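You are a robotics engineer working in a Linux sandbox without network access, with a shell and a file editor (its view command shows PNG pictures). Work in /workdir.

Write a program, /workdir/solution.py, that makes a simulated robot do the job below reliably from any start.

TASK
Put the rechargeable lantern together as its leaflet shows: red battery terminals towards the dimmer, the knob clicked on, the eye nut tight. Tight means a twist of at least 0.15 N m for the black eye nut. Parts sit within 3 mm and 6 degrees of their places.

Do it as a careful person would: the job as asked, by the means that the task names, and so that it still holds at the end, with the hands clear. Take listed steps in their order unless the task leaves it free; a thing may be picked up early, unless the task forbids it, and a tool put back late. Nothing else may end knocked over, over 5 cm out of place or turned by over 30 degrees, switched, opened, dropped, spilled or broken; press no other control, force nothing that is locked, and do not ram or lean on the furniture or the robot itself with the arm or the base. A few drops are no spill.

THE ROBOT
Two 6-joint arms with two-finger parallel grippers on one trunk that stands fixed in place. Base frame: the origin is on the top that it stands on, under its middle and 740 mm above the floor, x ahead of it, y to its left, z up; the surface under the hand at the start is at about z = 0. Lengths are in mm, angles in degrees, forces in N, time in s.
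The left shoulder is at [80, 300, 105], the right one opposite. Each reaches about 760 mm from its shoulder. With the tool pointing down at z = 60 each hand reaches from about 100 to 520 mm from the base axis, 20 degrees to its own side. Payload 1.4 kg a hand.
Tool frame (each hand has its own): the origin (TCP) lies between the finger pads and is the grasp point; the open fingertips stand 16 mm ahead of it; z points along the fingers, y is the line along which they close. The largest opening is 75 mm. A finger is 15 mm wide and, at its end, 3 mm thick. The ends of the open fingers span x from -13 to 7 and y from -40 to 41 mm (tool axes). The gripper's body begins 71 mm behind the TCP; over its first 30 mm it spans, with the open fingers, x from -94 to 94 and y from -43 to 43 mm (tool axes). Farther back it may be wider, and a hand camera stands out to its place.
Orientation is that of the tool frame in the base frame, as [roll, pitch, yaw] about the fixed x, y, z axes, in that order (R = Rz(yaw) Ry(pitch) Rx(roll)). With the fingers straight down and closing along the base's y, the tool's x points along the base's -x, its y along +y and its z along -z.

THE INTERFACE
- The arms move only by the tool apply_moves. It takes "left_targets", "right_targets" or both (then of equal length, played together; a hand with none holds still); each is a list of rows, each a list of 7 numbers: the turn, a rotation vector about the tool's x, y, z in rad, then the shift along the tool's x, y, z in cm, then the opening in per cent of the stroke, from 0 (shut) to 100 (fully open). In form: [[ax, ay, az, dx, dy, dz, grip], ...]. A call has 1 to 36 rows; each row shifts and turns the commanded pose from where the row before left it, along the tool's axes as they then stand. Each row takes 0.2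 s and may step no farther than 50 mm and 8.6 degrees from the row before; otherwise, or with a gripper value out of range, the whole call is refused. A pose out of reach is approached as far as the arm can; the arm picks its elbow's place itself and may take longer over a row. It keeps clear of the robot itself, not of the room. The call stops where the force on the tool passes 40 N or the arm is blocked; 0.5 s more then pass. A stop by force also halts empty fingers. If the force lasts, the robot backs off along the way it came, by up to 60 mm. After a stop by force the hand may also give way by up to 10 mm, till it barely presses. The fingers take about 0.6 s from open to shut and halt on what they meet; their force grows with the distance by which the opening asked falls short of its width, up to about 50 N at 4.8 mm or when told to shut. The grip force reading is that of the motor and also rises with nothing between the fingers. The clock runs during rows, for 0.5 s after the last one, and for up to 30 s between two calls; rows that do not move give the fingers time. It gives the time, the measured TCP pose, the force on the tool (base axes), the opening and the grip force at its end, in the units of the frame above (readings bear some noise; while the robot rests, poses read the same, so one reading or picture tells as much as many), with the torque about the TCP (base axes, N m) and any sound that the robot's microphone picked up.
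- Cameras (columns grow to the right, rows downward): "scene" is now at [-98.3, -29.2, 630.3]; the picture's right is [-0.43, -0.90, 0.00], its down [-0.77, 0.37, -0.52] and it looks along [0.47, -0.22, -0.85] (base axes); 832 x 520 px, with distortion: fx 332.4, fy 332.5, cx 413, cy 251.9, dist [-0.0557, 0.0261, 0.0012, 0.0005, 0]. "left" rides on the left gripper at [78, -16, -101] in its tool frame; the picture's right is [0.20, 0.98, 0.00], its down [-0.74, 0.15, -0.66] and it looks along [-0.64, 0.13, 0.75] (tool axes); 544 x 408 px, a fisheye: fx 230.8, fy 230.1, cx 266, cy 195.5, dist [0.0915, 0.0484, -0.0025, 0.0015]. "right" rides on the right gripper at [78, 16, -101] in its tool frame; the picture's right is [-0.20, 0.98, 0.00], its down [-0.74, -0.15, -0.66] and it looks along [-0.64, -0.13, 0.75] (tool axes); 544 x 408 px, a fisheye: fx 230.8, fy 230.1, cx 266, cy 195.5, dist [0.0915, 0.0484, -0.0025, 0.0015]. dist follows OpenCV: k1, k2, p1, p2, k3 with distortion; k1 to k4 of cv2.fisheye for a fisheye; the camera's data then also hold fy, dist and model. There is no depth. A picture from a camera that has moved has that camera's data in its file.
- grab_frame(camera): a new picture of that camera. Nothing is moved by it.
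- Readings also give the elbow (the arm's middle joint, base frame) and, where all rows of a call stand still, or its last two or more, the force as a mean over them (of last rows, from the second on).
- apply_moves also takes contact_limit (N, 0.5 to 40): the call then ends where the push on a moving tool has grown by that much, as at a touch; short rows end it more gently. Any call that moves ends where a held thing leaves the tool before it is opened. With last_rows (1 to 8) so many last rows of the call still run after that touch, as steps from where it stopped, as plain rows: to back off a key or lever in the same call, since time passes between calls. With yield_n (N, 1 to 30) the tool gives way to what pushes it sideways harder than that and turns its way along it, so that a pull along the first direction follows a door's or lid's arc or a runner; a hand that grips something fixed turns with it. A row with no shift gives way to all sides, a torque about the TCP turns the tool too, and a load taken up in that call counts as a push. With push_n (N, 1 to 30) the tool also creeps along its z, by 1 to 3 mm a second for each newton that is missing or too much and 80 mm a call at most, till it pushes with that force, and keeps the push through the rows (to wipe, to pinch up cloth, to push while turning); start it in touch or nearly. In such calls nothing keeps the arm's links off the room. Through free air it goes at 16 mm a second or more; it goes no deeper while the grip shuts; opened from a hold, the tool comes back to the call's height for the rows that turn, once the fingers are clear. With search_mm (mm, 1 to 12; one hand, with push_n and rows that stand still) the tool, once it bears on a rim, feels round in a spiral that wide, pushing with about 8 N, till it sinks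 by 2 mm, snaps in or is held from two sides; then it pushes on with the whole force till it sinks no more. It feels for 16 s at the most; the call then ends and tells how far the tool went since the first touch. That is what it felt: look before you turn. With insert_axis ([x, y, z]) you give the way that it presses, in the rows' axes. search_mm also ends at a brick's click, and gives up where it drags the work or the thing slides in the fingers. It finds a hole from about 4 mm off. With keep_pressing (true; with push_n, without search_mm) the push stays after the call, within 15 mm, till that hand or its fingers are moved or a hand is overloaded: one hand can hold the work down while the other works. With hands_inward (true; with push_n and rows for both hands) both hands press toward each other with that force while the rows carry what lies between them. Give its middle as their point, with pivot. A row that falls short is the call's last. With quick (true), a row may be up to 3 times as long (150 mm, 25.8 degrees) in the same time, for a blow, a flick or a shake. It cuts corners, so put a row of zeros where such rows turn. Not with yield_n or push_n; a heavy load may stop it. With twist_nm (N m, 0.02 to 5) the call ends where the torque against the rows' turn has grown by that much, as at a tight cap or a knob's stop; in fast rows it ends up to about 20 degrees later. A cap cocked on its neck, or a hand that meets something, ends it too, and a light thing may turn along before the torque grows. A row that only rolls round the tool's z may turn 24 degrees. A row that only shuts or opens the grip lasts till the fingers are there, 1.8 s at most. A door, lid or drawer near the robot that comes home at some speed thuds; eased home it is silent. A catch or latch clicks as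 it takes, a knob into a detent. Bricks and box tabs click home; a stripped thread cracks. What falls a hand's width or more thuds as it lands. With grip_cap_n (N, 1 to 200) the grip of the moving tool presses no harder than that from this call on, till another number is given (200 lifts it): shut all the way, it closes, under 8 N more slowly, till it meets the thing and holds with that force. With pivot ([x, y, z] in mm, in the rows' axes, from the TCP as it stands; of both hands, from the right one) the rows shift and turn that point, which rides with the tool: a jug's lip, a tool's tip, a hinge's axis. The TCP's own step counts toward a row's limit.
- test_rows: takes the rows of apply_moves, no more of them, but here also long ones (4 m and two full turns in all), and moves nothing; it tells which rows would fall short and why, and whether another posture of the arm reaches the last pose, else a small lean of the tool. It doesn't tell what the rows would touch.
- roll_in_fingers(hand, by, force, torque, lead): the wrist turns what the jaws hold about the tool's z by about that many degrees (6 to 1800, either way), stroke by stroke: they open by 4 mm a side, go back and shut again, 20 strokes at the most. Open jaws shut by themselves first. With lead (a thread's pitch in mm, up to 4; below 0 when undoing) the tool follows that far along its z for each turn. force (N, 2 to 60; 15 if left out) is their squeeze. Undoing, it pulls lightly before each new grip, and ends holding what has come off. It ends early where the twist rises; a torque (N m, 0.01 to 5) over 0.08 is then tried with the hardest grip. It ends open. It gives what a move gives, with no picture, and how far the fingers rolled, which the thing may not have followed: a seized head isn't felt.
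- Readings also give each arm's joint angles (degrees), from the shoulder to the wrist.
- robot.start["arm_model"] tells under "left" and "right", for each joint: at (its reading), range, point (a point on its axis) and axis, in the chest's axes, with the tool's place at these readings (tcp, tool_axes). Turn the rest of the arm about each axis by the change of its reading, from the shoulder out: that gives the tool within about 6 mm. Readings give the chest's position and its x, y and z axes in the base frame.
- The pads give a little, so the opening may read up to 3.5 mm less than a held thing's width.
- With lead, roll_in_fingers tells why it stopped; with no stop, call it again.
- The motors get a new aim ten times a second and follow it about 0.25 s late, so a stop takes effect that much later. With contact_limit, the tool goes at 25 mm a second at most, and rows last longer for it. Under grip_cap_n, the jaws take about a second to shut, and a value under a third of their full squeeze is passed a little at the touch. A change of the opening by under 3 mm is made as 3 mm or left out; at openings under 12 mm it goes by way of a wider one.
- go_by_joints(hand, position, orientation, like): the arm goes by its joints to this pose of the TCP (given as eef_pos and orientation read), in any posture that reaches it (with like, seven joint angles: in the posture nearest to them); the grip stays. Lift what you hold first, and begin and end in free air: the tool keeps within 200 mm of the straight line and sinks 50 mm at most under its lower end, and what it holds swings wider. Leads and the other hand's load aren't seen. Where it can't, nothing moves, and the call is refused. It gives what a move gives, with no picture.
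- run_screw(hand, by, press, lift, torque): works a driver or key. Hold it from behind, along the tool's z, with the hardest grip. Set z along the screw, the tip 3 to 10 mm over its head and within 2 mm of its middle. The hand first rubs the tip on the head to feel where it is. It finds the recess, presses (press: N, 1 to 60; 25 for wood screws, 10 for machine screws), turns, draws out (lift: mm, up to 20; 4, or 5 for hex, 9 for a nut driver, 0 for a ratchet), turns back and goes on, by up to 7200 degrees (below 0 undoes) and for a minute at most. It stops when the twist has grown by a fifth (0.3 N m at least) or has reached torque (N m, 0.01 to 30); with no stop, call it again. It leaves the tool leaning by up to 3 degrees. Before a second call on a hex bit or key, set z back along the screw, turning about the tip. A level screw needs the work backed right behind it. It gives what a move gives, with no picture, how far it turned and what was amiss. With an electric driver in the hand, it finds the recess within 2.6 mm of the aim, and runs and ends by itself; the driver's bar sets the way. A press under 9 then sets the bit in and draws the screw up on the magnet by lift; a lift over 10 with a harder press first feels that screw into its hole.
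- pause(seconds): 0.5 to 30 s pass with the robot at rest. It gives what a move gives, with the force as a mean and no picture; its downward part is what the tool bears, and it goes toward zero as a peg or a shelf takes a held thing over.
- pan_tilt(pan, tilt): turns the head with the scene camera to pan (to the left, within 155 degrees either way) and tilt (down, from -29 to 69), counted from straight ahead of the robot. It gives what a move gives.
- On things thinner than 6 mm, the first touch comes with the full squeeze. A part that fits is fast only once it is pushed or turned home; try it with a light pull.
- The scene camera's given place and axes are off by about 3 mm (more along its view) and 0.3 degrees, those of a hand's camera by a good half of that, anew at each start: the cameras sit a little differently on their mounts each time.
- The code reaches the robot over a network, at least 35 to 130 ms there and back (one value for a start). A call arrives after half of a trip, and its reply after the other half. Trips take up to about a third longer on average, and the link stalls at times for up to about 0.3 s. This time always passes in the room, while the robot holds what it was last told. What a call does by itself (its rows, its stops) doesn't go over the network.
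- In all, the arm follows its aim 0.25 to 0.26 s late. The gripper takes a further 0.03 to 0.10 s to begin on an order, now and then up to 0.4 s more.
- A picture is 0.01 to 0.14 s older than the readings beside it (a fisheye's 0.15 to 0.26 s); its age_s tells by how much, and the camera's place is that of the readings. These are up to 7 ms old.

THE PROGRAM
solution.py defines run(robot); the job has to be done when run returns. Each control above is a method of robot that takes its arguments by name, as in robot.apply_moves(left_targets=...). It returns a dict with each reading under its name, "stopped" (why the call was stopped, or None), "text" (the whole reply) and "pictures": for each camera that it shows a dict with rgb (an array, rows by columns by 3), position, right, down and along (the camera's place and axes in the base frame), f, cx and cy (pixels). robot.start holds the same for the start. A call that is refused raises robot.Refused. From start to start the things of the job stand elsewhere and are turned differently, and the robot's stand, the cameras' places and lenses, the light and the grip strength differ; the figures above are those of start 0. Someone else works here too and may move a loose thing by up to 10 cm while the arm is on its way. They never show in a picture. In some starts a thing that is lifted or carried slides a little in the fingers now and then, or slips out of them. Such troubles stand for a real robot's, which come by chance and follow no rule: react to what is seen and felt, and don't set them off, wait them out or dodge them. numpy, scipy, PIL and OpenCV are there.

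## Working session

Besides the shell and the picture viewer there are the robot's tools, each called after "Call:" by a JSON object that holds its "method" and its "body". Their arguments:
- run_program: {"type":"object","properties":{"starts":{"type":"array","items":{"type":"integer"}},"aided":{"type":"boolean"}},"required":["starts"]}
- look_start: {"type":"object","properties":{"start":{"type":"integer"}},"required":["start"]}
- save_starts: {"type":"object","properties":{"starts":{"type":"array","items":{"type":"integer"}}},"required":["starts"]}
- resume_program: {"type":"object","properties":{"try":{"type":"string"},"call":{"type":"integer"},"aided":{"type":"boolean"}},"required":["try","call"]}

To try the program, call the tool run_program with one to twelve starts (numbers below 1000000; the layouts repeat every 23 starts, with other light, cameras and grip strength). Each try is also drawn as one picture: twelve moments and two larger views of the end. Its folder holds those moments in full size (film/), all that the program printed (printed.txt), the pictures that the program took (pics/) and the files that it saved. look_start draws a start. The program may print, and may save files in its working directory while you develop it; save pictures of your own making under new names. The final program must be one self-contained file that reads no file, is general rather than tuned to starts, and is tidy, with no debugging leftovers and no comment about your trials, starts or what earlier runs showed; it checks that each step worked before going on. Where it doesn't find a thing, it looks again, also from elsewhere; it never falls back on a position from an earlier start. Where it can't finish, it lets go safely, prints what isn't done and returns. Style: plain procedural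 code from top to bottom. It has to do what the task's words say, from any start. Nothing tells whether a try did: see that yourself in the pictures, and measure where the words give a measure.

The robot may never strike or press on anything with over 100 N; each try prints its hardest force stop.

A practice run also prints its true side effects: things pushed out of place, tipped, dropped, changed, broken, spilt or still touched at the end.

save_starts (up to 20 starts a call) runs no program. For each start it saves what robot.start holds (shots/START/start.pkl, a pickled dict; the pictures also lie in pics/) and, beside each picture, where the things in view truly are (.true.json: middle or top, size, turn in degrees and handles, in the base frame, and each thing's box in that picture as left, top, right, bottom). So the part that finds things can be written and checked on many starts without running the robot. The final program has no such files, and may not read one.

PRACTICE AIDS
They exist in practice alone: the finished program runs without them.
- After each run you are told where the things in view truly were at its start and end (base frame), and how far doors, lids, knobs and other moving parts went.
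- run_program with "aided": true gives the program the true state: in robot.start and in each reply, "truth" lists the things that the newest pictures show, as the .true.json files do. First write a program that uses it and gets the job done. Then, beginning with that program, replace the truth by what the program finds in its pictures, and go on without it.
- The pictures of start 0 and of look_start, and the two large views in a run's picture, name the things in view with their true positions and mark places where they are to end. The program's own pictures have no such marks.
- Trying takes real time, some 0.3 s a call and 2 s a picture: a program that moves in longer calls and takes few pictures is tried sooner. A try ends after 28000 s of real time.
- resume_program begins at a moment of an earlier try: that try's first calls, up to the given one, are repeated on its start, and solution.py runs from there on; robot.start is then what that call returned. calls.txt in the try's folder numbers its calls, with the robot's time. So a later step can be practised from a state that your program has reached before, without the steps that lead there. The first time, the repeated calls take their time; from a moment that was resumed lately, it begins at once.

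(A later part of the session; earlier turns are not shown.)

```bash
cd /workdir/dev && cat src/85_handle* src/90_run*
```

```text
# ---------------------------------------------------------------- picking and placing

GRIP_FORCE = 35
# Where a part may meet a rim: the height above its seat, and how widely it then feels by shifting and by turning.
RIMS = {"battery": [(10, .5, .55)], "dimmer": [(10, .5, 1)], "deck": [(113, .6, 0), (13, .1, 2)], "knob": [(9, .55, 0)],
        "reflector": [(14, .55, 0)], "column": [(99.5, .55, 0)], "globe": [(10, .55, 0)],
        "hood": [(32, .55, 0), (5, .4, 0)], "nut": [(6, .55, 0)]}
PUSH = {"battery": 21, "dimmer": 13, "knob": 21}  # N that press a part home while it is held
THREAD_PITCH, THREAD_USED = 1., 5.
TIGHT = .22  # N m beyond the twist of the running nut


def close_on(hand, name, width):
    set_gap(hand, 0, grip_cap_n=GRIP_FORCE)
    arms[hand]["hold"] = arms[hand]["gap"]
    if abs(arms[hand]["gap"] + 1 - width) > 4:
        raise Trouble(f"the fingers did not close on the {name}")


def lost_hold(hand):
    return arms[hand]["gap"] < .6 * arms[hand]["hold"]


def pick(hand, name, grip):
    """Picks a part up; returns False, with nothing done, if it is no longer where the grip was planned for."""
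    (tool, (_, _, width, yaws, _)), planned, clear = grip, located(name), way_out(name)
    near = nearness(hand, arm_joints(hand, planned @ tool), wide_gap(width), obstacles(name, *parts_on(name)))
    set_gap(hand, wide_gap(width) + np.clip(2 * near - 1, -8, 0))
    travel(hand, arm_joints(hand, shift(z=clear) @ planned @ tool), clear)
    for height in (25, 0):
        shown = look(hand, name) or name in fallen
        moved_by = untwist(inv(planned) @ located(name))
        if not shown or norm(moved_by[:3]) > 12 or norm(moved_by[3:]) > 12:
            return False
        settle(hand, shift(z=height) @ located(name) @ tool, 2 if height else 1.1)
    refine(hand_view(hand, picture(hand)), name, 6)
    close_on(hand, name, width)
    # The fingers centre what they close on and square it with their faces.
    astray = untwist(shift(*-PAD) @ held_pose(hand, name) @ tool @ shift(*PAD))
    held = shift(*PAD) @ twist(astray * [1, 0, 1, 0, 1, yaws is None]) @ shift(*-PAD) @ inv(tool)
    assume(name, hand, inv(located(hand)) @ true_tool(hand) @ held, [.9, .9, .7, .6, .6, .8])
    lift(hand, clear)
    check_hold(hand, name)
    return True


def check_hold(hand, name):
    """Measures how a part lies in the fingers, where it may have slid or turned; returns the picture's view."""
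    if lost_hold(hand):
        raise Trouble(f"the {name} slipped out of the fingers")
    view = hand_view(hand, picture(hand))
    doubt(name, [.2, .2, .3, .3, .3, .3])
    before, pose, pad = covariance.copy(), located(name), true_tool(hand) @ shift(*PAD)
    slides = [pad @ shift(x, 0, z) @ turn(Y, lean) @ inv(pad) @ pose
              for x, z, lean in grid([0, -4, 4], [0, 5, -3], [0, -5, 5]) if not x * lean]
    spins = [pose @ turn(Z, degrees) for degrees in (-12, -6, 6, 12) if KIND[name] in ("dimmer", "deck")]
    swings = [pad @ shift(z=z) @ turn(Y, lean) @ inv(pad) @ pose for z, lean in grid([0, 8], range(-40, 41, 10))]
    best, chosen = .4, (before, None)
    for guesses, slide, lean, cost in (([pose], 0, 0, 0), (slides + spins, 4, 3, .15), (swings, 6, 20, .3)):
        if best < .9 - cost:
            steps = twist(1e-3 * np.diag([.75 * slide, slide / 40, slide, slide / 8, lean, slide / 8]))
            play_room = untwist(inv(pose) @ pad @ steps @ inv(pad) @ pose) / 1e-3
            covariance[np.ix_(SLOTS[name], SLOTS[name])] += play_room.T @ play_room + np.diag([0, 0, 0, 0, 0, slide ** 2])
            for guess in guesses:
                result = fit(view, name, inv(view["pose"]) @ guess, 6 if slide else 4)
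                if merit(result) - cost > best:
                    best, chosen = merit(result) - cost, (covariance.copy(), result)
    covariance[:] = chosen[0]
    if chosen[1]:
        accept(view, chosen[1])
    return view


def shown_share(hand, tool, points):
    """How many of these points the hand's camera would see past the fingers and their load."""
    camera = tool @ inv(true_tool(hand)) @ located(hand) @ arms[hand]["mount"]
    shapes = [posed(inv(camera) @ tool, hand_shape(arms[hand]["gap"]))]
    shapes += [posed(inv(camera) @ tool @ held_pose(hand, name), PLAIN[KIND[name]]) for name in parts_on(hand)]
    local = moved(inv(camera), points)
    directions = local / norm(local, axis=1, keepdims=True)
    return np.mean((cast(join(*shapes)[0], directions)[0] < 0) & (directions[:, Z] > .6) & (abs(directions[:, Y]) < .62))


def seat_tool(hand, name, degrees):
    """The tool's pose that puts a held part in its seat, turned by so much."""
    place = located("base") @ SEAT[name]
    if name == "knob":
        place = located("deck") @ inv(SEAT["deck"]) @ SEAT[name]
    if name == "deck":
        place = place @ turn(Z, np.degrees(things["dimmer"]["pose"][X, 3] / -SEAT["dimmer"][Y, 3]))
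    return place @ turn(Z, degrees) @ inv(held_pose(hand, name))


def lookout(hand, name, above, tried):
    """A posture near a pose of the tool, if it can be with the load over the rod's top, from which the base shows."""
    rim = moved(turn(Z, np.arange(0, 360, 20)), np.array([[RADIUS["base"], 0, 22.]]))[:, 0]
    marks = moved(located("base"), np.r_[rim, grid([0], [0], range(70, 160, 15))])
    higher = max(0, ROD_TOP + 5 - SEAT[name][Z, 3] - LEAD_IN[name])
    steps = grid([0, -50, 50, -100, 100], [0, -50, 50, -100, 100], np.unique([0, higher]))
    tools = shift(*steps.T) @ above
    joints = arm_joints(hand, tools)
    near = clearance(hand, joints, arms[hand]["gap"], obstacles(), load_balls(name, held_pose(hand, name)))[0]
    rating = np.array([min(shown_share(hand, tool, marks), .75) for tool in tools]) - norm(steps - [0, 0, higher], axis=1) / 1000
    for earlier in tried:
        rating -= .4 * ramp(abs(joints - earlier).max(1), 15, 0)
    rating[1:] -= 9 * ((joint_room(joints - offsets(hand)) < 2) | (near < min(8, near[0])))[1:]
    return joints[rating.argmax()]


def approach_seat(hand, name):
    """Carries a part to above its seat, looking at the base on the way; returns the turn that suits the arm best."""
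    tried = []
    for _ in range(4):
        base, turns = located("base"), np.array(SYMMETRY[KIND[name]])
        ratings = rate_seating(hand, name, base, turn(Z, turns) @ inv(held_pose(hand, name)), arms[hand]["gap"], 2.5)
        if not np.isfinite(ratings.max()):
            raise Trouble(f"the {name} cannot be seated as it is held")
        degrees = turns[ratings.argmax()] + NUT_STROKE / 2 * (name == "nut")
        tried.append(lookout(hand, name, shift(z=LEAD_IN[name]) @ seat_tool(hand, name, degrees), tried))
        travel(hand, tried[-1])
        check_hold(hand, name)
        if look(hand, "base") and things["base"]["turn known"] and norm(untwist(inv(base) @ located("base"))) < 10:
            above = shift(z=LEAD_IN[name]) @ seat_tool(hand, name, degrees)
            travel(hand, arm_joints(hand, above), LEAD_IN[name] - LET_GO[name])
            return degrees
    raise Trouble("the base does not show")


def height_over(hand, tool):
    return true_tool(hand)[Z, 3] - tool[Z, 3]


def sink(hand, tool, height, step=8, slack=2.4):
    """Lowers the hand to a height over a pose in short steps; returns whether nothing held it up."""
    aim = height_over(hand, tool)
    while aim > height:
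        aim = max(height, aim - step)
        glide(hand, shift(z=aim) @ tool, 4, free=False)
        if height_over(hand, tool) > aim + slack:
            return False
    return True


def feel_in(hand, name, tool, rim, sideways, swing):
    """Taps round a rim, ever wider and firmer, until the part goes past it; returns the pose that it went in on, or None."""
    for _ in range(12):
        if sink(hand, tool, rim + 3, slack=5):
            break
    if sink(hand, tool, rim - 6, 2.5) or height_over(hand, tool) < 2.8:
        return tool
    centre, touches, trial, drift = held_pose(hand, name), [], tool, np.zeros(2)
    for tap in range(1, 37):
        touches.append(height_over(hand, tool))
        level, angle = np.median(touches), 2.4 * tap
        step = tap ** .5 * np.array([sideways * np.cos(angle), sideways * np.sin(angle), 0, 0, 0, swing * np.sin(1.9 * tap)])
        if len(reachable(hand, arm_joints(hand, shift(z=[level + 4, level - 7]) @ tool @ centre @ twist(1.3 * step) @ inv(centre)))) < 2:
            continue
        drift = (drift + .35 * ((true_tool(hand) - trial) @ centre)[:2, 3]).clip(-2, 2)
        trial = tool @ centre @ twist(step) @ inv(centre)
        glide(hand, shift(*-drift, level + 3) @ trial, free=False)
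        glide(hand, shift(*-drift, level - 3 - tap / 12) @ trial, 4, free=False)
        if height_over(hand, tool) < level - 1:
            sink(hand, shift(*-drift) @ trial, level - 7, 2.5, 3.5)
            if height_over(hand, tool) < level - 3:
                return shift(*-drift) @ trial
    return None


def rub(hand, radius):
    """Circles with a light push, so that a part that hangs on an edge drops in."""
    angle = np.linspace(0, 4 * np.pi, 25)
    out = radius * np.sin(angle / 4)
    press_along(hand, arm_joints(hand, shift(out * np.cos(angle), out * np.sin(angle)) @ true_tool(hand)), 4)


def clicked():
    return "snap" in link["heard"]


def press_home(hand, most):
    """Presses down ever harder, up to so many newtons or until something clicks."""
    start = true_tool(hand)
    for newtons in range(5, most + 1, 4):
        if not clicked():
            press_along(hand, arm_joints(hand, shift(z=[min(0, height_over(hand, start))] * 2) @ start), newtons)
    relax(hand)


def line_up(hand, name, degrees):
    """Holds a part just over the first rim on its way; returns the tool's pose at the seat."""
    foot, rim = held_pose(hand, name)[:3, 3], RIMS[KIND[name]][0][0]
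    settle(hand, shift(z=rim + 5) @ seat_tool(hand, name, degrees), 2, foot)
    refine(check_hold(hand, name), "base")
    tool = seat_tool(hand, name, degrees)
    settle(hand, shift(z=rim + 3) @ tool, .8, foot)
    return tool


def push_in(hand, name, tool):
    """Takes a part past its rims and presses it home; returns whether it got past them."""
    link["heard"] = ""
    for rim in RIMS[KIND[name]]:
        tool = feel_in(hand, name, tool, *rim)
        if tool is None:
            return False
    if LET_GO[name]:
        for _ in range(3):
            if height_over(hand, tool) < LET_GO[name] - 1:
                glide(hand, shift(z=LET_GO[name]) @ tool, free=False)
        return True
    for _ in range(12):
        if sink(hand, tool, -2.5, slack=4) or height_over(hand, tool) < 5:
            break
        rub(hand, 1.5)
    if KIND[name] in PUSH:
        press_home(hand, PUSH[KIND[name]])
    elif height_over(hand, tool) > 1.5:
        rub(hand, 1.5)
    relax(hand)
    return True


def seat(hand, name):
    """Lowers a held part into its seat; returns the pose that it has there on the base."""
    degrees = approach_seat(hand, name)
    if name == "nut":
        sink(hand, line_up(hand, name, degrees), 3, 2.5)
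        rub(hand, 2.5)
        turn_nut(hand, inv(held_pose(hand, name)), [])
        return shift(z=THREAD_USED) @ SEAT[name]
    for _ in range(3):
        if push_in(hand, name, line_up(hand, name, degrees)):
            refine(check_hold(hand, name), "base")
            error = untwist(inv(located("base") @ SEAT[name] @ turn(Z, degrees)) @ located(name))
            if clicked() or error[Z] < LET_GO[name] + 4 + RADIUS[name] / 20 and norm(error[3:5]) < 12:
                return SEAT[name] @ turn(Z, degrees)
        lift(hand, max(0, RIMS[KIND[name]][0][0] + 5 + SEAT[name][Z, 3] - located(name)[Z, 3]), free=False)
    raise Trouble(f"the {name} does not go into its seat")


def press_knob():
    """Presses on the knob's top with the shut fingertips."""
    poses, _, rating = grips_of("knob")
    knob = shift(z=HEIGHT["knob"] - GRIPS["knob"][0][0]) @ located("knob")
    ratings = {hand: rating - abs(TILTS)[:, None] + rate_path(hand, knob @ poses, (0, 15, 30), 0, obstacles("knob")) for hand in HANDS}
    hand, tool = handiest("knob", ratings)
    tips = moved(tool, np.array([(PAD[X], 0, 16)]))[0]
    tool = located("knob") @ shift(-tips[X], -tips[Y], HEIGHT["knob"] - GRIPS["knob"][0][0]) @ tool
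    set_gap(hand, 0, grip_cap_n=GRIP_FORCE)
    travel(hand, arm_joints(hand, shift(z=30) @ tool), 30)
    settle(hand, shift(z=10) @ tool, 1)
    sink(hand, tool, -1, 3)
    press_home(hand, 33)
    lift(hand, 30)
    if not clicked():
        print("The knob was pressed home, but no click was heard.")


def handiest(name, ratings):
    """Gets the hand ready that is rated best for a part on the lantern; returns it and its tool's pose."""
    hand = max(HANDS, key=lambda hand: ratings[hand].max() - 12 * (not arms[hand]["calibrated"]))
    rating, (tool, _) = best_grip(name, ratings[hand])
    if not np.isfinite(rating):
        raise Trouble(f"no hand can reach the {name}")
    park(other_hand(hand))
    examine(hand, "base")
    return hand, tool


def turn_nut(hand, grip, strokes, push=9):
    """One stroke clockwise, pressing so that the lantern stays; returns the twists on the way and their rise over the free strokes'."""
    start, twists = true_tool(hand), []
    centre = shift(*(start @ inv(grip))[:3, 3])
    running = np.median(strokes[:10], 0) if len(strokes) > 2 else np.full(NUT_STROKE // 15, .15)
    for first in range(0, NUT_STROKE, 15):
        press_along(hand, arm_joints(hand, centre @ turn(Z, -np.linspace(first, first + 15, 4)) @ inv(centre) @ start), push)
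        twists.append(link["reply"][hand + "_torque"][Z])
        rise = np.array(twists) - running[:len(twists)]
        if rise[-1] > TIGHT or rise[-2:].sum() > TIGHT * 1.2:
            break
    return twists, rise[-1]


def tighten():
    """Screws the nut down until a fresh grip meets the full twist at once."""
    poses, (width,), rating = grips_of("nut")
    hand, grip = handiest("nut", {hand: rating + rate_seating(hand, "nut", located("base"), poses, width, 1) for hand in HANDS})
    grip = turn(Z, heading(located("base")) + NUT_STROKE / 2) @ shift(z=2) @ grip
    set_gap(hand, width + 10)
    travel(hand, arm_joints(hand, shift(*located("nut")[:3, 3] + [0, 0, LEAD_IN["nut"]]) @ grip), LEAD_IN["nut"])
    strokes, force, push = [], GRIP_FORCE, 9
    for _ in range(36):
        refine(hand_view(hand, picture(hand)), "base")
        settle(hand, shift(*located("nut")[:3, 3]) @ grip, 1)
        set_gap(hand, 0, grip_cap_n=force)
        if abs(arms[hand]["gap"] + 1 - width) > 4:
            raise Trouble("the fingers did not close on the nut")
        twists, rise = turn_nut(hand, grip, strokes, push)
        if len(twists) == NUT_STROKE // 15:
            strokes.append(twists)
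        elif rise < TIGHT:
            force, push = 200, min(push + 4, 21)
        relax(hand)
        set_gap(hand, width + 10)
        height = max(0, things["nut"]["pose"][Z, 3] - SEAT["nut"][Z, 3] - THREAD_PITCH * len(twists) * 15 / 360) * (len(twists) > 1)
        assume("nut", "base", shift(z=height) @ SEAT["nut"], [.2, .2, .3, .2, .2, .1])
        if len(twists) == 1:
            return lift(hand, 35)
        doubt("base", [1, 1, 0, 0, 0, 2])
        back = turn(Z, heading(true_tool(hand) @ inv(grip)) * (1 - eased(16)))
        follow(hand, arm_joints(hand, shift(*located("nut")[:3, 3]) @ back @ grip))
    raise Trouble("the nut does not come tight")


def let_go(hand):
    """Opens the fingers a little, but does not leave them wedged against what is round them."""
    relax(hand)
    gap = arms[hand]["gap"] + 6.5
    set_gap(hand, gap)
    if arms[hand]["gap"] < min(gap, 75) - 2.5:
        set_gap(hand, arms[hand]["gap"] - .5)


def put_down(hand, name, goal):
    travel(hand, arm_joints(hand, shift(z=55) @ goal @ inv(held_pose(hand, name))), 55)
    check_hold(hand, name)
    tool = goal @ inv(held_pose(hand, name))
    settle(hand, shift(z=6) @ tool, 1.5)
    sink(hand, tool, -2)
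    let_go(hand)
    assume_on_table(name, goal, 2, 2)
    if goal[Z, Z] < .999:
        fallen.add(name)
    lift(hand, 55)


def back_off(hand):
    """Lifts the hand until it and its load are clear of all things, or as clear as they get."""
    load = [load_balls(name, held_pose(hand, name)) for name in parts_on(hand)]
    path = reachable(hand, arm_joints(hand, shift(z=np.arange(0, 165, 5.)) @ true_tool(hand)))
    if len(path):
        lift(hand, 5 * np.minimum(*clearance(hand, path, arms[hand]["gap"], obstacles(), *load)).clip(max=12).argmax())
# ---------------------------------------------------------------- the job

relays = []  # the parts that were set down on the way to their seats
redone = []  # the parts that were taken off their seats again


def nearest_hand(name):
    return min(HANDS, key=lambda hand: reach_error(hand, located(name)[:3, 3], 0) - 150 * arms[hand]["calibrated"])


def loose_parts():
    return [name for name in list(PARTS)[1:] if name not in parts_on("base")]


def locate(name):
    """Makes sure of a part's pose with a hand's camera, searching the table anew if it is not where it was."""
    for searches in range(5):
        if searches or name not in things:
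            survey(loose_parts() + ["base"] * (not parts_on("base")))
        if name in fallen and name not in things:
            assume_on_table(name, located("base"), 30, 1)
        if name in things:
            hand = nearest_hand(name)
            park(other_hand(hand))
            if name not in fallen and examine(hand, name):
                return
            if name != "base" and "seen" in things[name]:
                fallen.add(name)
            if name in fallen and search(hand, name) and (name in fallen or things[name]["on"] or examine(hand, name)):
                return
            mistakes.append((KIND[name], located(name)))
        if searches and name != "base":
            fallen.add(name)
    raise Stuck(f"the {name} does not show")


def take(name, plan):
    """Picks a part up as planned; returns False if the plan has to be made anew."""
    hand, grip, _ = plan
    park(other_hand(hand))
    if not arms[hand]["calibrated"]:
        (search if name in fallen else examine)(hand, name)
        return False
    return pick(hand, name, grip)


def place_base():
    """Moves the base to where all its seats are in easy reach; returns whether it stands there."""
    locate("base")
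    plan = plan_base() if relays.count("base") < 2 else None
    if plan and take("base", plan):
        put_down(plan[0], "base", plan[2])
        relays.append("base")
    return plan is None


def mount(hand, name):
    """Seats a held part, lets go and checks that it sits."""
    pose = seat(hand, name)
    let_go(hand)
    assume(name, "base", pose, SEATED_SPREAD)
    doubt("base", [1, 1, 0, 0, 0, 1])
    lift(hand, LEAD_IN[name] - LET_GO[name])
    visit(hand, middle(name), [])
    if not (look(hand, name) or redone.count(name) < 2 and search(hand, name)):
        print(f"The {name} went down into its seat, but does not show there plainly.")
    if name not in parts_on("base"):
        redone.append(name)
        raise Trouble(f"the {name} does not sit right")


def place_part(name):
    """Makes the next move with a part; returns whether it is now in its seat and fast."""
    if not things["base"]["turn known"]:
        locate("base")
    if name not in parts_on("base"):
        locate(name)
    if name not in parts_on("base"):
        hand, _, goal = plan = plan_righting(name) if name in fallen else plan_part(name, 10 + 14 * relays.count(name))
        if not take(name, plan):
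            return False
        if goal is not None:
            put_down(hand, name, plan_rest(hand, name) if name in fallen else goal)
            relays.append(name)
            return False
        mount(hand, name)
    if name == "knob" and not clicked():
        press_knob()
    if name == "nut":
        tighten()
    return True


def recover():
    """After a mishap: lifts the hands clear, and sets down what they still hold."""
    for hand in HANDS:
        relax(hand)
        for name in parts_on(hand):
            if lost_hold(hand):
                below = shift(*located(name)[:2, 3])
                things.pop(name)
                assume_on_table(name, below, 30, 1)
                fallen.update({name} - {"base"})
        if not parts_on(hand) and not arms[hand]["opening"]:
            let_go(hand)
        back_off(hand)
        for name in parts_on(hand):
            put_down(hand, name, plan_rest(hand, name))


def persist(step, *arguments):
    """Repeats a step until it says that it is done, recovering from its mishaps."""
    for hand in HANDS:
        arms[hand]["barred"].clear()
    shaken = False
    for _ in range(18):
        try:
            if shaken:
                recover()
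            shaken = False
            if step(*arguments):
                return
        except Trouble as trouble:
            print(f"Trying again: {trouble}.")
            shaken = True
    raise Stuck("there were too many mishaps")


def withdraw():
    """Leaves the hands empty and clear, as well as that can be done."""
    for _ in range(3):
        try:
            recover()
            break
        except Trouble as trouble:
            print(f"While letting go: {trouble}.")
    for hand in HANDS:
        park(hand)


def run(robot):
    connect(robot)
    to_do = list(PARTS)[1:]
    try:
        found = [find for view in sweep((-50, 0, 50)) for find in candidates(view, PARTS)]
        choose_parts(found, list(PARTS))
        survey(list(PARTS), found)
        persist(place_base)
        while to_do:
            persist(place_part, to_do[0])
            to_do.pop(0)
        print("The lantern is together.")
    except (Trouble, Stuck) as trouble:
        print(f"Stopped, as {trouble}. Not done: {', '.join(to_do)}.")
    withdraw()
```

```bash
cd /workdir/dev && cat wrap.py exp_drop.py ed.py build.py; cat lg sm
```

```text
# ======== development only
import gzip as _gz, pickle as _pk, time as _tm, traceback as _tb, copy as _cp, os as _os, glob as _gl
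np.set_printoptions(precision=2, suppress=True, linewidth=170)
_G = globals(); _D = {'n': 0, 'depth': 0, 't0': _tm.time()}; _CALLS = []; _SNAPS = []
_LOG = open('log.txt', 'w')
_print = print
def print(*a): _say('PRINT', *a)
def _say(*a):
    _LOG.write(f"[{_D['n']:4d}] " + ' ' * _D['depth'] + ' '.join(str(x) for x in a) + '\n'); _LOG.flush()
_STATE = ('arms', 'things', 'room', 'table_shades', 'mistakes', 'covariance', 'relays', 'redone', 'fallen')
def _state():
    seen = room.pop('seen', None); s = _cp.deepcopy({k: _G[k] for k in _STATE})
    if seen is not None: room['seen'] = s['room']['seen'] = seen
    return s
def _restore(s):
    for k in s:
        if isinstance(_G[k], (dict, set)): _G[k].clear(); _G[k].update(s[k])
        else: _G[k][:] = s[k]
class _Proxy:
    def __init__(s, r): s._r = r; s.start = r.start; s.Refused = r.Refused
    def __getattr__(s, k):
        def f(**kw):
            if _D['n'] > _D.get('max', 1500) or _tm.time() - _D['t0'] > _D.get('tmax', 7000): raise RuntimeError('dev limit')
            pre = _state() if k == 'grab_frame' else None
            r = getattr(s._r, k)(**kw); _D['n'] += 1
            c = {a: b for a, b in r.items() if a != 'pictures'}
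            if pre: c['pic'] = {a: b for a, b in r['pictures'][kw['camera']].items() if a != 'rgb'}; c['state'] = pre
            _CALLS.append((_D['n'], k, kw, c))
            if r.get('truth'): _D['truth'] = r['truth']
            for l in r.get('text', '').split('\n'):
                if ':' not in l[:45] or 'sound' in l or 'heard' in l or ('stop' in l and 'so far' not in l) or 'reach' in l:
                    if 'joints allow' in l or 'every row is in reach' in l: continue
                    if k != 'grab_frame' and l.strip(): _say('!!', l[:230])
            return r
        return f
def _short(x):
    if isinstance(x, dict) and 'rgb' in x: return x['camera']
    if isinstance(x, dict) and 'quality' in x: return f"q{x['quality']:.2f} s{x['surprise']:.0f}"
    if isinstance(x, np.ndarray) and x.shape == (4, 4): return f"<{x[0,3]:.1f},{x[1,3]:.1f},{x[2,3]:.1f},{heading(x):.0f}>"
    if isinstance(x, np.ndarray): return str(x.round().astype(int).tolist()) if x.size < 8 else '..'
    if isinstance(x, (list, tuple)): return '(' + ','.join(_short(y) for y in x[:6]) + ')'
    if isinstance(x, (float, np.floating)): return f'{x:.1f}'
    return str(x)[:60]
def _trace(name, enter=True, after=None):
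    f = _G[name]
    def g(*a, **k):
        head = name + _short(a) + (str(k) if k else '')
        if enter: _say(head, f"t={_tm.process_time():.0f}"); _D['depth'] += 1
        try: r = f(*a, **k)
        except Trouble as e: _say('TROUBLE in', name, e); raise
        finally: _D['depth'] -= enter
        extra = after(r, *a, **k) if after else ''
        if extra is not None and (not enter or r is not None or extra): _say(*([] if enter else [head]), '->', _short(r), extra)
        return r
    _G[name] = g
def _sd(n): return np.sqrt(np.diag(covariance)[SLOTS[n]])
def _thing(r, v, n, *a, **k): return f"{_D.pop('fit', '')} {untwist(things[n]['pose'])[:3] if things[n]['on'] else _short(things[n]['pose'])}" + (f" tilt {np.degrees(things[n]['pose'][:2, 2])}" if things[n]['on'] == 'base' else '')
def _fit(r, v, n, *a):
    if len(_D.get('fit', '')) > 100: return
    _D['fit'] = _D.get('fit', '') + ' ' + _short(r) + (f" d{r['change'][SLOTS[n]]}" if r and things[n]['on'] else '')
def _match(r, v, *a):
    if v['camera'] != 'scene': _D['fit'] = f'm{r[0]:.2f}'
def _err(r, h, T, *a, **k): return f'err {(true_tool(h) - T)[:3, 3]} {untwist(inv(T) @ true_tool(h))[3:]}'
for _n in ('survey', 'park', 'pick', 'approach_seat', 'feel_in', 'seat', 'mount', 'push_in', 'line_up', 'let_go', 'put_down', 'look', 'press_knob', 'tighten', 'recover', 'locate', 'plan_base', 'back_off', 'place_part', 'place_base'):
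    if _n in _G: _trace(_n)
_trace('examine', True, lambda r, h, n: f"errors {arms[h]['errors'][:6]} {arms[h]['errors'][12:]}")
def _tilt(T): return f"{np.degrees(np.arctan2(T[2, 0], -T[2, 2])):.0f}/{np.degrees(np.arcsin(T[2, 1].clip(-1, 1))):.0f}"
def _lean(T): return f"{np.degrees(np.arccos(T[2, 2].clip(-1, 1))):.0f}"
_trace('plan_part', True, lambda r, *a: f"tilt {_tilt(r[1][0])}")
_trace('plan_righting', True, lambda r, n: f"tilt {_tilt(located(n) @ r[1][0])} > {_tilt(r[2] @ r[1][0])} lean {_lean(located(n))} > {_lean(r[2])}")
_trace('plan_rest', True, lambda r, h, n: f"lean {_lean(r)}")
_trace('support', False, lambda r, h, v, n, g: f"{r:.2f} {_D.pop('fit', '')}"[:60])
def _tr(n):
    t = [t for t in _D.get('truth', []) if _KN[KIND[n]] in t['name']]
    t = min(t, key=lambda t: norm(np.array(t['centre']) - located(n)[:3, 3]), default=None)
    return f" TRUE {t['centre']} {t['yaw']} {t['tilt']}" if t else ''
_trace('search', True, lambda r, h, n: f"on {things[n]['on']} fallen {n in fallen} mid {moved(located(n), np.array([[0, 0, HEIGHT[n] / 2]]))[0]} lean {_lean(located(n))}" + _tr(n))
for _n in ('sight', 'refine', 'sits'): _trace(_n, False, _thing)
for _n in ('rub', 'press_home'): _trace(_n, False, lambda r, h, *a: f'z {true_tool(h)[2, 3]:.1f}')
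def _held(r, h, n, *a):
    _D.pop('fit', None); t = [t for t in _D.get('truth', []) if _KN[KIND[n]] in t['name']]
    t = min(t, key=lambda t: norm(np.array(t['centre']) - located(n)[:3, 3]), default=None)
    return f"{_D.pop('acc', 'NOFIT')} held {untwist(held_pose(h, n))[:3]} mid {moved(located(n), np.array([[0, 0, HEIGHT[n] / 2]]))[0]} yaw {heading(located(n)):.0f} tilt {np.degrees(np.arccos(located(n)[2, 2])):.1f}" + (f" TRUE {t['centre']} {t['yaw']} {t['tilt']}" if t else '')
_KN = dict(base='base', battery='battery', dimmer='switch', deck='deck', knob='knob', reflector='reflector', column='column', globe='globe', hood='hood', nut='eye nut')
def _acc(r, v, res):
    n = [n for n in things if things[n]['on'] in HANDS]
    _D['acc'] = _short(res) + (f" d{res['change'][SLOTS[n[0]]]}" if n else '')
_trace('accept', False, _acc); _trace('check_hold', False, _held)
_trace('fit', False, _fit); _trace('match', False, _match)
_trace('glide', False, lambda r, h, T, *a, **k: _err(r, h, T) if k.get('free') is False and not a[:1] == () else None)
_trace('settle', False, _err); _trace('sink', False, lambda r, h, T, *a, **k: f'h {height_over(h, T):.1f}')
_trace('travel', False, lambda r, h, q, *a: f'miss {true_joints(h) - q}')
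_trace('set_gap', False, lambda r, h, g, **k: f"gap {arms[h]['gap']} force {link['reply'][h + '_grasp_force']}")
_trace('turn_nut', False, lambda r, h, *a: f'{np.array(r[0])} z {true_tool(h)[2, 3]:.1f} ' + str([(t['centre'], t['yaw'], t['tilt']) for t in _D.get('truth', []) if 'eye nut' in t['name']]))
_persist = persist
def persist(step, *a):
    name = a[0] if a else 'base'
    _SNAPS.append((_D['n'], name, _state())); _persist(step, *a)
    _say('TRUTH', [(t['name'][-9:], t['centre'], t['yaw'], t['tilt'], t['foot_top_z']) for t in _D.get('truth', []) if _KN[KIND[name]] in t['name'] or 'base' in t['name']])
_run = run
def _main(robot): _run(robot)
def run(robot):
    try: _main(_Proxy(robot))
    except Exception as e: _say(_tb.format_exc()); _print('EXC', repr(e))
    _f = _gz.open('dev.pkl.gz', 'wb', 1)
    _pk.dump(dict(calls=_CALLS, snaps=_SNAPS, end=_state(), start={k: v for k, v in robot.start.items() if k != 'pictures'}), _f); _f.close()
    _print('placed', len(parts_on('base')), 'cpu', round(_tm.process_time()), 'real', round(_tm.time() - _D['t0']))
def _resume(robot, run, n):
    d = _pk.load(_gz.open(f'/workdir/runs/{run}/dev.pkl.gz', 'rb'))
    s = [s[2] for s in d['snaps'] if s[0] == n] or [c[3]['state'] for c in d['calls'] if c[0] == n and 'state' in c[3]]
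    _restore(s[0]); link.update(robot=robot, reply=robot.start); _D['n'] = n
_D['max'] = 1800; _D['tmax'] = 6000
_approach = approach_seat; _dropped = set()
def approach_seat(hand, name):
    rng = _D.setdefault('rng', np.random.default_rng(int(abs(link['robot'].start['right_eef_pos'][0]) * 10)))
    if name not in _dropped:
        _dropped.add(name)
        if rng.uniform() < .6:
            u = rng.uniform(0, 1.25); here = located(name)[:3, 3]
            if u > 1:
                d = _approach(hand, name); glide(hand, shift(*rng.normal(size=2) * 4) @ true_tool(hand))
            else:
                to = here + u * (located('base')[:3, 3] + [0, 0, 170] - here)
                tools = shift(*(to - here)) @ true_tool(hand) @ turn(X, np.array([45, -45, 30, -30, 0]) * (rng.uniform() < .6 and name not in ('column', 'globe')))
                q = arm_joints(hand, tools)
                ok = np.minimum(np.minimum(*clearance(hand, q, arms[hand]['gap'], obstacles(), load_balls(name, held_pose(hand, name)))), joint_room(q)) > 5
                if ok.any(): travel(hand, q[ok.argmax()])
            _say('DROP', name, located(name)[:3, 3])
            g = arms[hand]['gap']; set_gap(hand, g + 14); lift(hand, 30); set_gap(hand, 0, grip_cap_n=35)
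            raise Trouble('practice drop')
    return _approach(hand, name)
def tighten(): pass
def sub(f,a,b):
    if '/' not in f:
        import glob; g=glob.glob(f'/workdir/dev/src/{f}*'); f=g[0] if g else '/workdir/dev/'+f
    s=open(f).read(); assert s.count(a)==1,(f,a[:60],s.count(a)); open(f,'w').write(s.replace(a,b))
def put(f,name,text):
    """replace a top-level function"""
    import glob,re; f=glob.glob(f'/workdir/dev/src/{f}*')[0]; s=open(f).read()
    m=re.search(r'^def '+name+r'\(.*?(?=^\S|\Z)',s[0:],re.S|re.M)
    i=s.index('def '+name+'('); 
    m=re.compile(r'\n\n\n(?=\S)').search(s,i); j=m.start() if m else len(s.rstrip('\n'))
    if text.strip(): s=s[:i]+text.strip('\n')+s[j:]
    else: s=(s[:i].rstrip('\n')+s[j:])
    open(f,'w').write(s)
import glob,sys
src='\n\n'.join(open(f).read() for f in sorted(glob.glob('/workdir/dev/src/*.py')))
open('/workdir/dev/lan.py','w').write(src)
if len(sys.argv)>1:
    extra=''.join('\n\n'+open('/workdir/dev/'+f).read() for f in sys.argv[1:] if f!='final')
    open('/workdir/solution.py','w').write(src+extra)
#!/bin/bash
# lg run_start [from to] : log without the routine lines
d=$(ls -d /workdir/runs/$(printf %03d $((10#${1%%_*})))_* | head -1); [[ $1 == *_* ]] && d=/workdir/runs/$(printf %03d $((10#${1%%_*})))_start${1#*_}
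awk -v a=${2:-0} -v b=${3:-99999} '{n=substr($0,2,4)+0} n>=a && n<=b' $d/log.txt | grep -v -E "${SKIP:-glide|sink|park\(|-> True $|look\(|travel\(.*miss|sight\(.*-> True|set_gap.*force 0|^  File|^ |locate\(|back_off|examine\(|place_part\(|approach_seat\(|seat\(}" | sed 's/-> None//; s/  */ /g; s/ t=[0-9]*$//' | cut -c1-${W:-170}
#!/bin/bash
# summary of mishaps
for r in "$@"; do echo "== $r"; d=/workdir/runs/$(printf %03d $((10#${r%%_*})))_start${r#*_}
grep -E "DROP|PRINT|support|fallen (True|False)|lean [0-9]|TRUTH|Error|!! .*(left the tool|force)|survey\(" $d/log.txt | sed -E 's/  */ /g; s/support\([a-z]*,\([a-z,]*\),[a-z ]*,\((base|None).*\) -> [0-9.]*/sup \1/; s/-> \((left|right),.* tilt/\1 tilt/; s/TRUTH .*\((.[^(]*)\)\]/DONE \1/; s/PRINT Trying again://' | grep -v "practice drop" | cut -c1-${W:-130} | awk '/ sup /{printf "%s ", $(NF>3?(index($0,"[ ")==1?5:4):NF); next} {print}'; done
```

```bash
cd /workdir/dev && cat pe.py ph.py rel.py ov.py; ls /workdir; ls /workdir/tries 2>/dev/null | tail -30; df -h /workdir | tail -1
```

```text
from ov import *
import re, ov
# perception error of held part relative to base at first push_in: estimate - truth in (tool x horizontal, tool y, z)
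KN=dict(base='lantern base', battery='battery', dimmer='switch', deck='deck', knob='knob', reflector='reflector', column='column', globe='globe', hood='hood', nut='eye nut')
CZ=dict(battery=17.3,dimmer=27,deck=17.6,knob=7.5,reflector=6.5,column=32,globe=42,hood=13.5,nut=15)
rows=[]
for d in sorted(glob.glob(f'/workdir/runs/{int(sys.argv[1]):03d}_*')):
    Ls=open(d+'/log.txt').read().split('\n'); calls=load(d)['calls']; by={c[0]:c for c in calls}; done=set(); out=[]
    for i,l in enumerate(Ls):
        if 'mount(' in l: done=set()
        m=re.match(r'\[ *(\d+)\]( +)push_in\((\w+),([\w ]+),',l)
        if not m or m[4] in done: continue
        n,h,name=int(m[1]),m[3],m[4]; done.add(name)
        g=max(c[0] for c in calls if c[1]=='grab_frame' and c[0]<=n)
        cam,p,s=pic(d,g); restore(s); L.picture=lambda c,p=p: p
        try: refine(check_hold(h,name),'base')
        except Trouble: continue
        errs=[]; B=None
        for k in range(g-8,n+5):
            c=by.get(k); t=c and c[3].get('truth')
            if t: B=([x for x in t if 'lantern base' in x['name']] or [B])[0]
            if k<g or not t or h+'_eef_pos' not in c[3] or not B: continue
            P=[x for x in t if KN[KIND[name]] in x['name']]
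            if not P: continue
            q=min(P,key=lambda x:norm(np.array(x['centre'])-c[3][h+'_eef_pos']))
            note_joints(h,read_pose(c[3],h)); T=true_tool(h)
            est=moved(inv(located('base'))@located(name),np.array([[0,0,CZ[KIND[name]]]]))[0]
            tru=moved(inv(shift(*B['centre'][:2])@turn(Z,B['yaw'])),np.array([q['centre']]))[0]
            dd=located('base')[:3,:3]@(est-tru); y=T[:2,1]/norm(T[:2,1]); x=np.array([-y[1],y[0]])
            errs.append([dd[:2]@x,dd[:2]@y,dd[2]])
        if errs and norm(np.mean(errs,0))<20: e=np.mean(errs,0); rows.append((KIND[name],*e)); out.append(f"{KIND[name][:4]}({e[0]:.1f},{e[1]:.1f},{e[2]:.1f})")
    print(d[-3:],*out[:11]); ov._c.clear()
for k in CZ:
    a=np.array([r[1:] for r in rows if r[0]==k])
    if len(a): print(k,len(a),a.mean(0).round(1),a.std(0).round(1))
import sys,re,glob
# calls spent per phase
for d in sorted(glob.glob(f'/workdir/runs/{int(sys.argv[1]):03d}_*')):
    L=open(d+'/log.txt').read().split('\n'); out=[]; 
    for i,l in enumerate(L):
        m=re.match(r'\[ *(\d+)\]( +)(feel_in|tighten)\((?:\w+,([\w ]+),<.*>,([\d.]+))?',l)
        if m:
            dep=len(m[2]); e=None
            for l2 in L[i+1:]:
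                m2=re.match(r'\[ *(\d+)\]( +)',l2)
                if m2 and len(m2[2])<=dep: e=int(m2[1]); break
            if e and (e-int(m[1])>22 ): out.append(f"{m[1]}:{(m[4] or 'tighten')[:9]}@{m[5] or ''}={e-int(m[1])}")
    print(d[-3:],' '.join(out))
from ov import *
# rel.py run from to hand name [step]: true part pose relative to its seat (base axes), base pose, force in base-part axes
KN=dict(base='lantern base', battery='battery', dimmer='switch', deck='deck', knob='knob', reflector='reflector', column='column', globe='globe', hood='hood', nut='eye nut')
r,a,b,h,name=sys.argv[1],int(sys.argv[2]),int(sys.argv[3]),sys.argv[4],sys.argv[5].replace('_',' '); st=int(sys.argv[6]) if len(sys.argv)>6 else 1; B=None
for n,k,kw,c in load(r)['calls']:
    t=c.get('truth')
    if t: B=([x for x in t if 'lantern base' in x['name']] or [B])[0]
    if t and a<=n<=b and h+'_eef_pos' in c and (n-a)%st==0:
        P=[x for x in t if KN[KIND[name]] in x['name']]
        if not P: continue
        x=min(P,key=lambda x:norm(np.array(x['centre'])-c[h+'_eef_pos']))
        F=shift(*B['centre'][:2])@turn(Z,B['yaw'])@SEAT[name]
        d=moved(inv(F),np.array([x['centre'],c[h+'_eef_pos']]))
        print(n,'d',d[0,:2].round(1),'foot',x['foot_top_z'][0]-SEAT[name][2,3],'yaw',int((x['yaw']-B['yaw']+180)%360-180),'tilt',x['tilt'],'base',[int(v) for v in B['centre'][:2]],int(B['yaw']),'hand',d[1].round(1),'F',(F[:3,:3].T@c[h+'_ft_force']).round().astype(int))
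from util import *
import sys,copy,os,gzip
STATE=('arms','things','room','table_shades','mistakes','covariance')
def restore(s):
    s=copy.deepcopy(s)
    for k in s:
        g=getattr(L,k)
        if isinstance(g,(dict,set)): g.clear(); g.update(s[k])
        else: g[:]=s[k]
    for a in arms.values(): a.setdefault('barred',[])
    for k in ('fixed','clutter'):
        if k in room: room[k]=[p if len(p)==10 else solid(p[0],p[1],p[7],*p[2:7],p[8]) for p in room[k]]
_c={}
def rdir(run):
    if '_' in str(run) and '/' not in str(run): a,b=run.split('_'); return f'/workdir/runs/{int(a):03d}_start{b}'
    return run if '/' in str(run) else sorted(glob.glob(f'/workdir/runs/{int(run):03d}_*'))[0]
def load(run):
    d=rdir(run)
    if d not in _c: _c[d]=pickle.load(open(d+'/dev.pkl','rb') if os.path.exists(d+'/dev.pkl') else gzip.open(d+'/dev.pkl.gz'))
    return _c[d]
def grabs(run): return [c for c in load(run)['calls'] if c[1]=='grab_frame']
def pic(run,n):
    g=grabs(run); k=[c[0] for c in g].index(n); c=g[k]; cam=c[2]['camera']
    fs=sorted((f for f in glob.glob(rdir(run)+'/pics/*.png') if not os.path.basename(f).startswith('000')),key=lambda f:int(os.path.basename(f).split('_')[0]))
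    f=fs[k+len(fs)-len(g)]; assert cam in f,(f,cam,len(fs),len(g))
    return cam,{**c[3]['pic'],'rgb':cv2.imread(f)[...,::-1].copy()},c[3]['state']
def view_at(run,n):
    cam,p,s=pic(run,n); restore(s)
    return scene_view(p) if cam=='scene' else hand_view(cam,p)
def edges(im,view,name,k,col=(255,255,0),local=None):
    local=inv(view['pose'])@located(name) if local is None else local
    try: pts=outline(view,shape_of(name),local,neighbours(view,name))[0]
    except Exception as e: return
    for u,v in (pixels(view,moved(local,pts))+.5)*k: cv2.circle(im,(int(u),int(v)),0 if k<3 else 1,col,-1)
def overlay(view,names=None,k=2,centre=None,size=None,gain=1):
    im=cv2.resize(np.uint8((view['rgb']*float(gain)).clip(0,255)),None,fx=k,fy=k,interpolation=cv2.INTER_CUBIC)
    for n in (things if names is None else names):
        c=moved(inv(view['pose']),middle(n)[None])[0]
        if c[2]>0: edges(im,view,n,k,(0,255,255) if things[n]['on'] in HANDS else (255,255,0))
    if centre is not None:
        u,v=pixels(view,moved(inv(view['pose']),middle(centre)[None]))[0]*k
        im=cv2.getRectSubPix(im,(size*k,size*k),(float(int(u)),float(int(v))))
    return im
def save(ims,cols,f='/workdir/tmp/o.png',labels=None):
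    h=max(i.shape[0] for i in ims); w=max(i.shape[1] for i in ims); rows=-(-len(ims)//cols)
    M=np.zeros((h*rows,w*cols,3),np.uint8)
    for j,i in enumerate(ims):
        y,x=j//cols*h,j%cols*w; M[y:y+i.shape[0],x:x+i.shape[1]]=i
        if labels: cv2.putText(M,str(labels[j]),(x+3,y+14),0,.5,(255,255,255),1)
    cv2.imwrite(f,M[...,::-1])
def diag(view,name,k=4,size=120,gain=1.2,refit=5,local=None,centre=None):
    local=inv(view['pose'])@located(name) if local is None else local; r=None
    if refit:
        r=fit(view,name,local,refit); local=r['local'] if r else local
    im=cv2.resize(np.uint8((view['rgb']*float(gain)).clip(0,255)),None,fx=k,fy=k,interpolation=cv2.INTER_CUBIC)
    pts,out,sides,rim=outline(view,shape_of(name),local,neighbours(view,name))
    if len(pts):
        uv=pixels(view,moved(local,pts)); off,sure=find_edges(view,uv,out,sides,2)
        for p,o,f,s,sd in zip(uv,out,off,sure,sides.T):
            plain=COLOUR[sd[0]]!=COLOUR[sd[1]]
            col=(0,0,255) if s<(.25 if plain else .08) else (255,0,255) if abs(f)>1 else (0,255,0) if plain else (0,255,255)
            a=(p+.5)*k; b=(p+o*f*(s>.05)+.5)*k
            cv2.line(im,tuple(np.int32(a).tolist()),tuple(np.int32(b).tolist()),col,1); cv2.circle(im,tuple(np.int32(a).tolist()),1,col,-1)
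    c=np.array([[0,0,HEIGHT[name]/2]]) if centre is None else np.array([centre])
    u,v=pixels(view,moved(local,c))[0]*k
    im=cv2.getRectSubPix(im,(size*k,size*k),(float(int(u)),float(int(v))))
    cv2.putText(im,f"{name} q{r['quality']:.2f} s{r['surprise']:.0f}" if r else name,(60,14),0,.5,(255,255,0),1)
    return im
if __name__=='__main__':
    # ov.py run centre|- size k n...
    run,centre,size,k=sys.argv[1],sys.argv[2].replace('_',' '),int(sys.argv[3]),int(sys.argv[4]); ns=[int(x) for x in sys.argv[5:]]
    gain=float(os.environ.get('GAIN',1))
    ims=[overlay(view_at(run,n),[] if os.environ.get('RAW') else None,k,None if centre=='-' else centre,size,gain) for n in ns]
    save(ims,max(1,min(len(ims),1500//ims[0].shape[1])),labels=ns)
dev
pics
runs
shots
solution.py
start0
tmp
/dev/vda        252G  3.2G   79G   4% /
```

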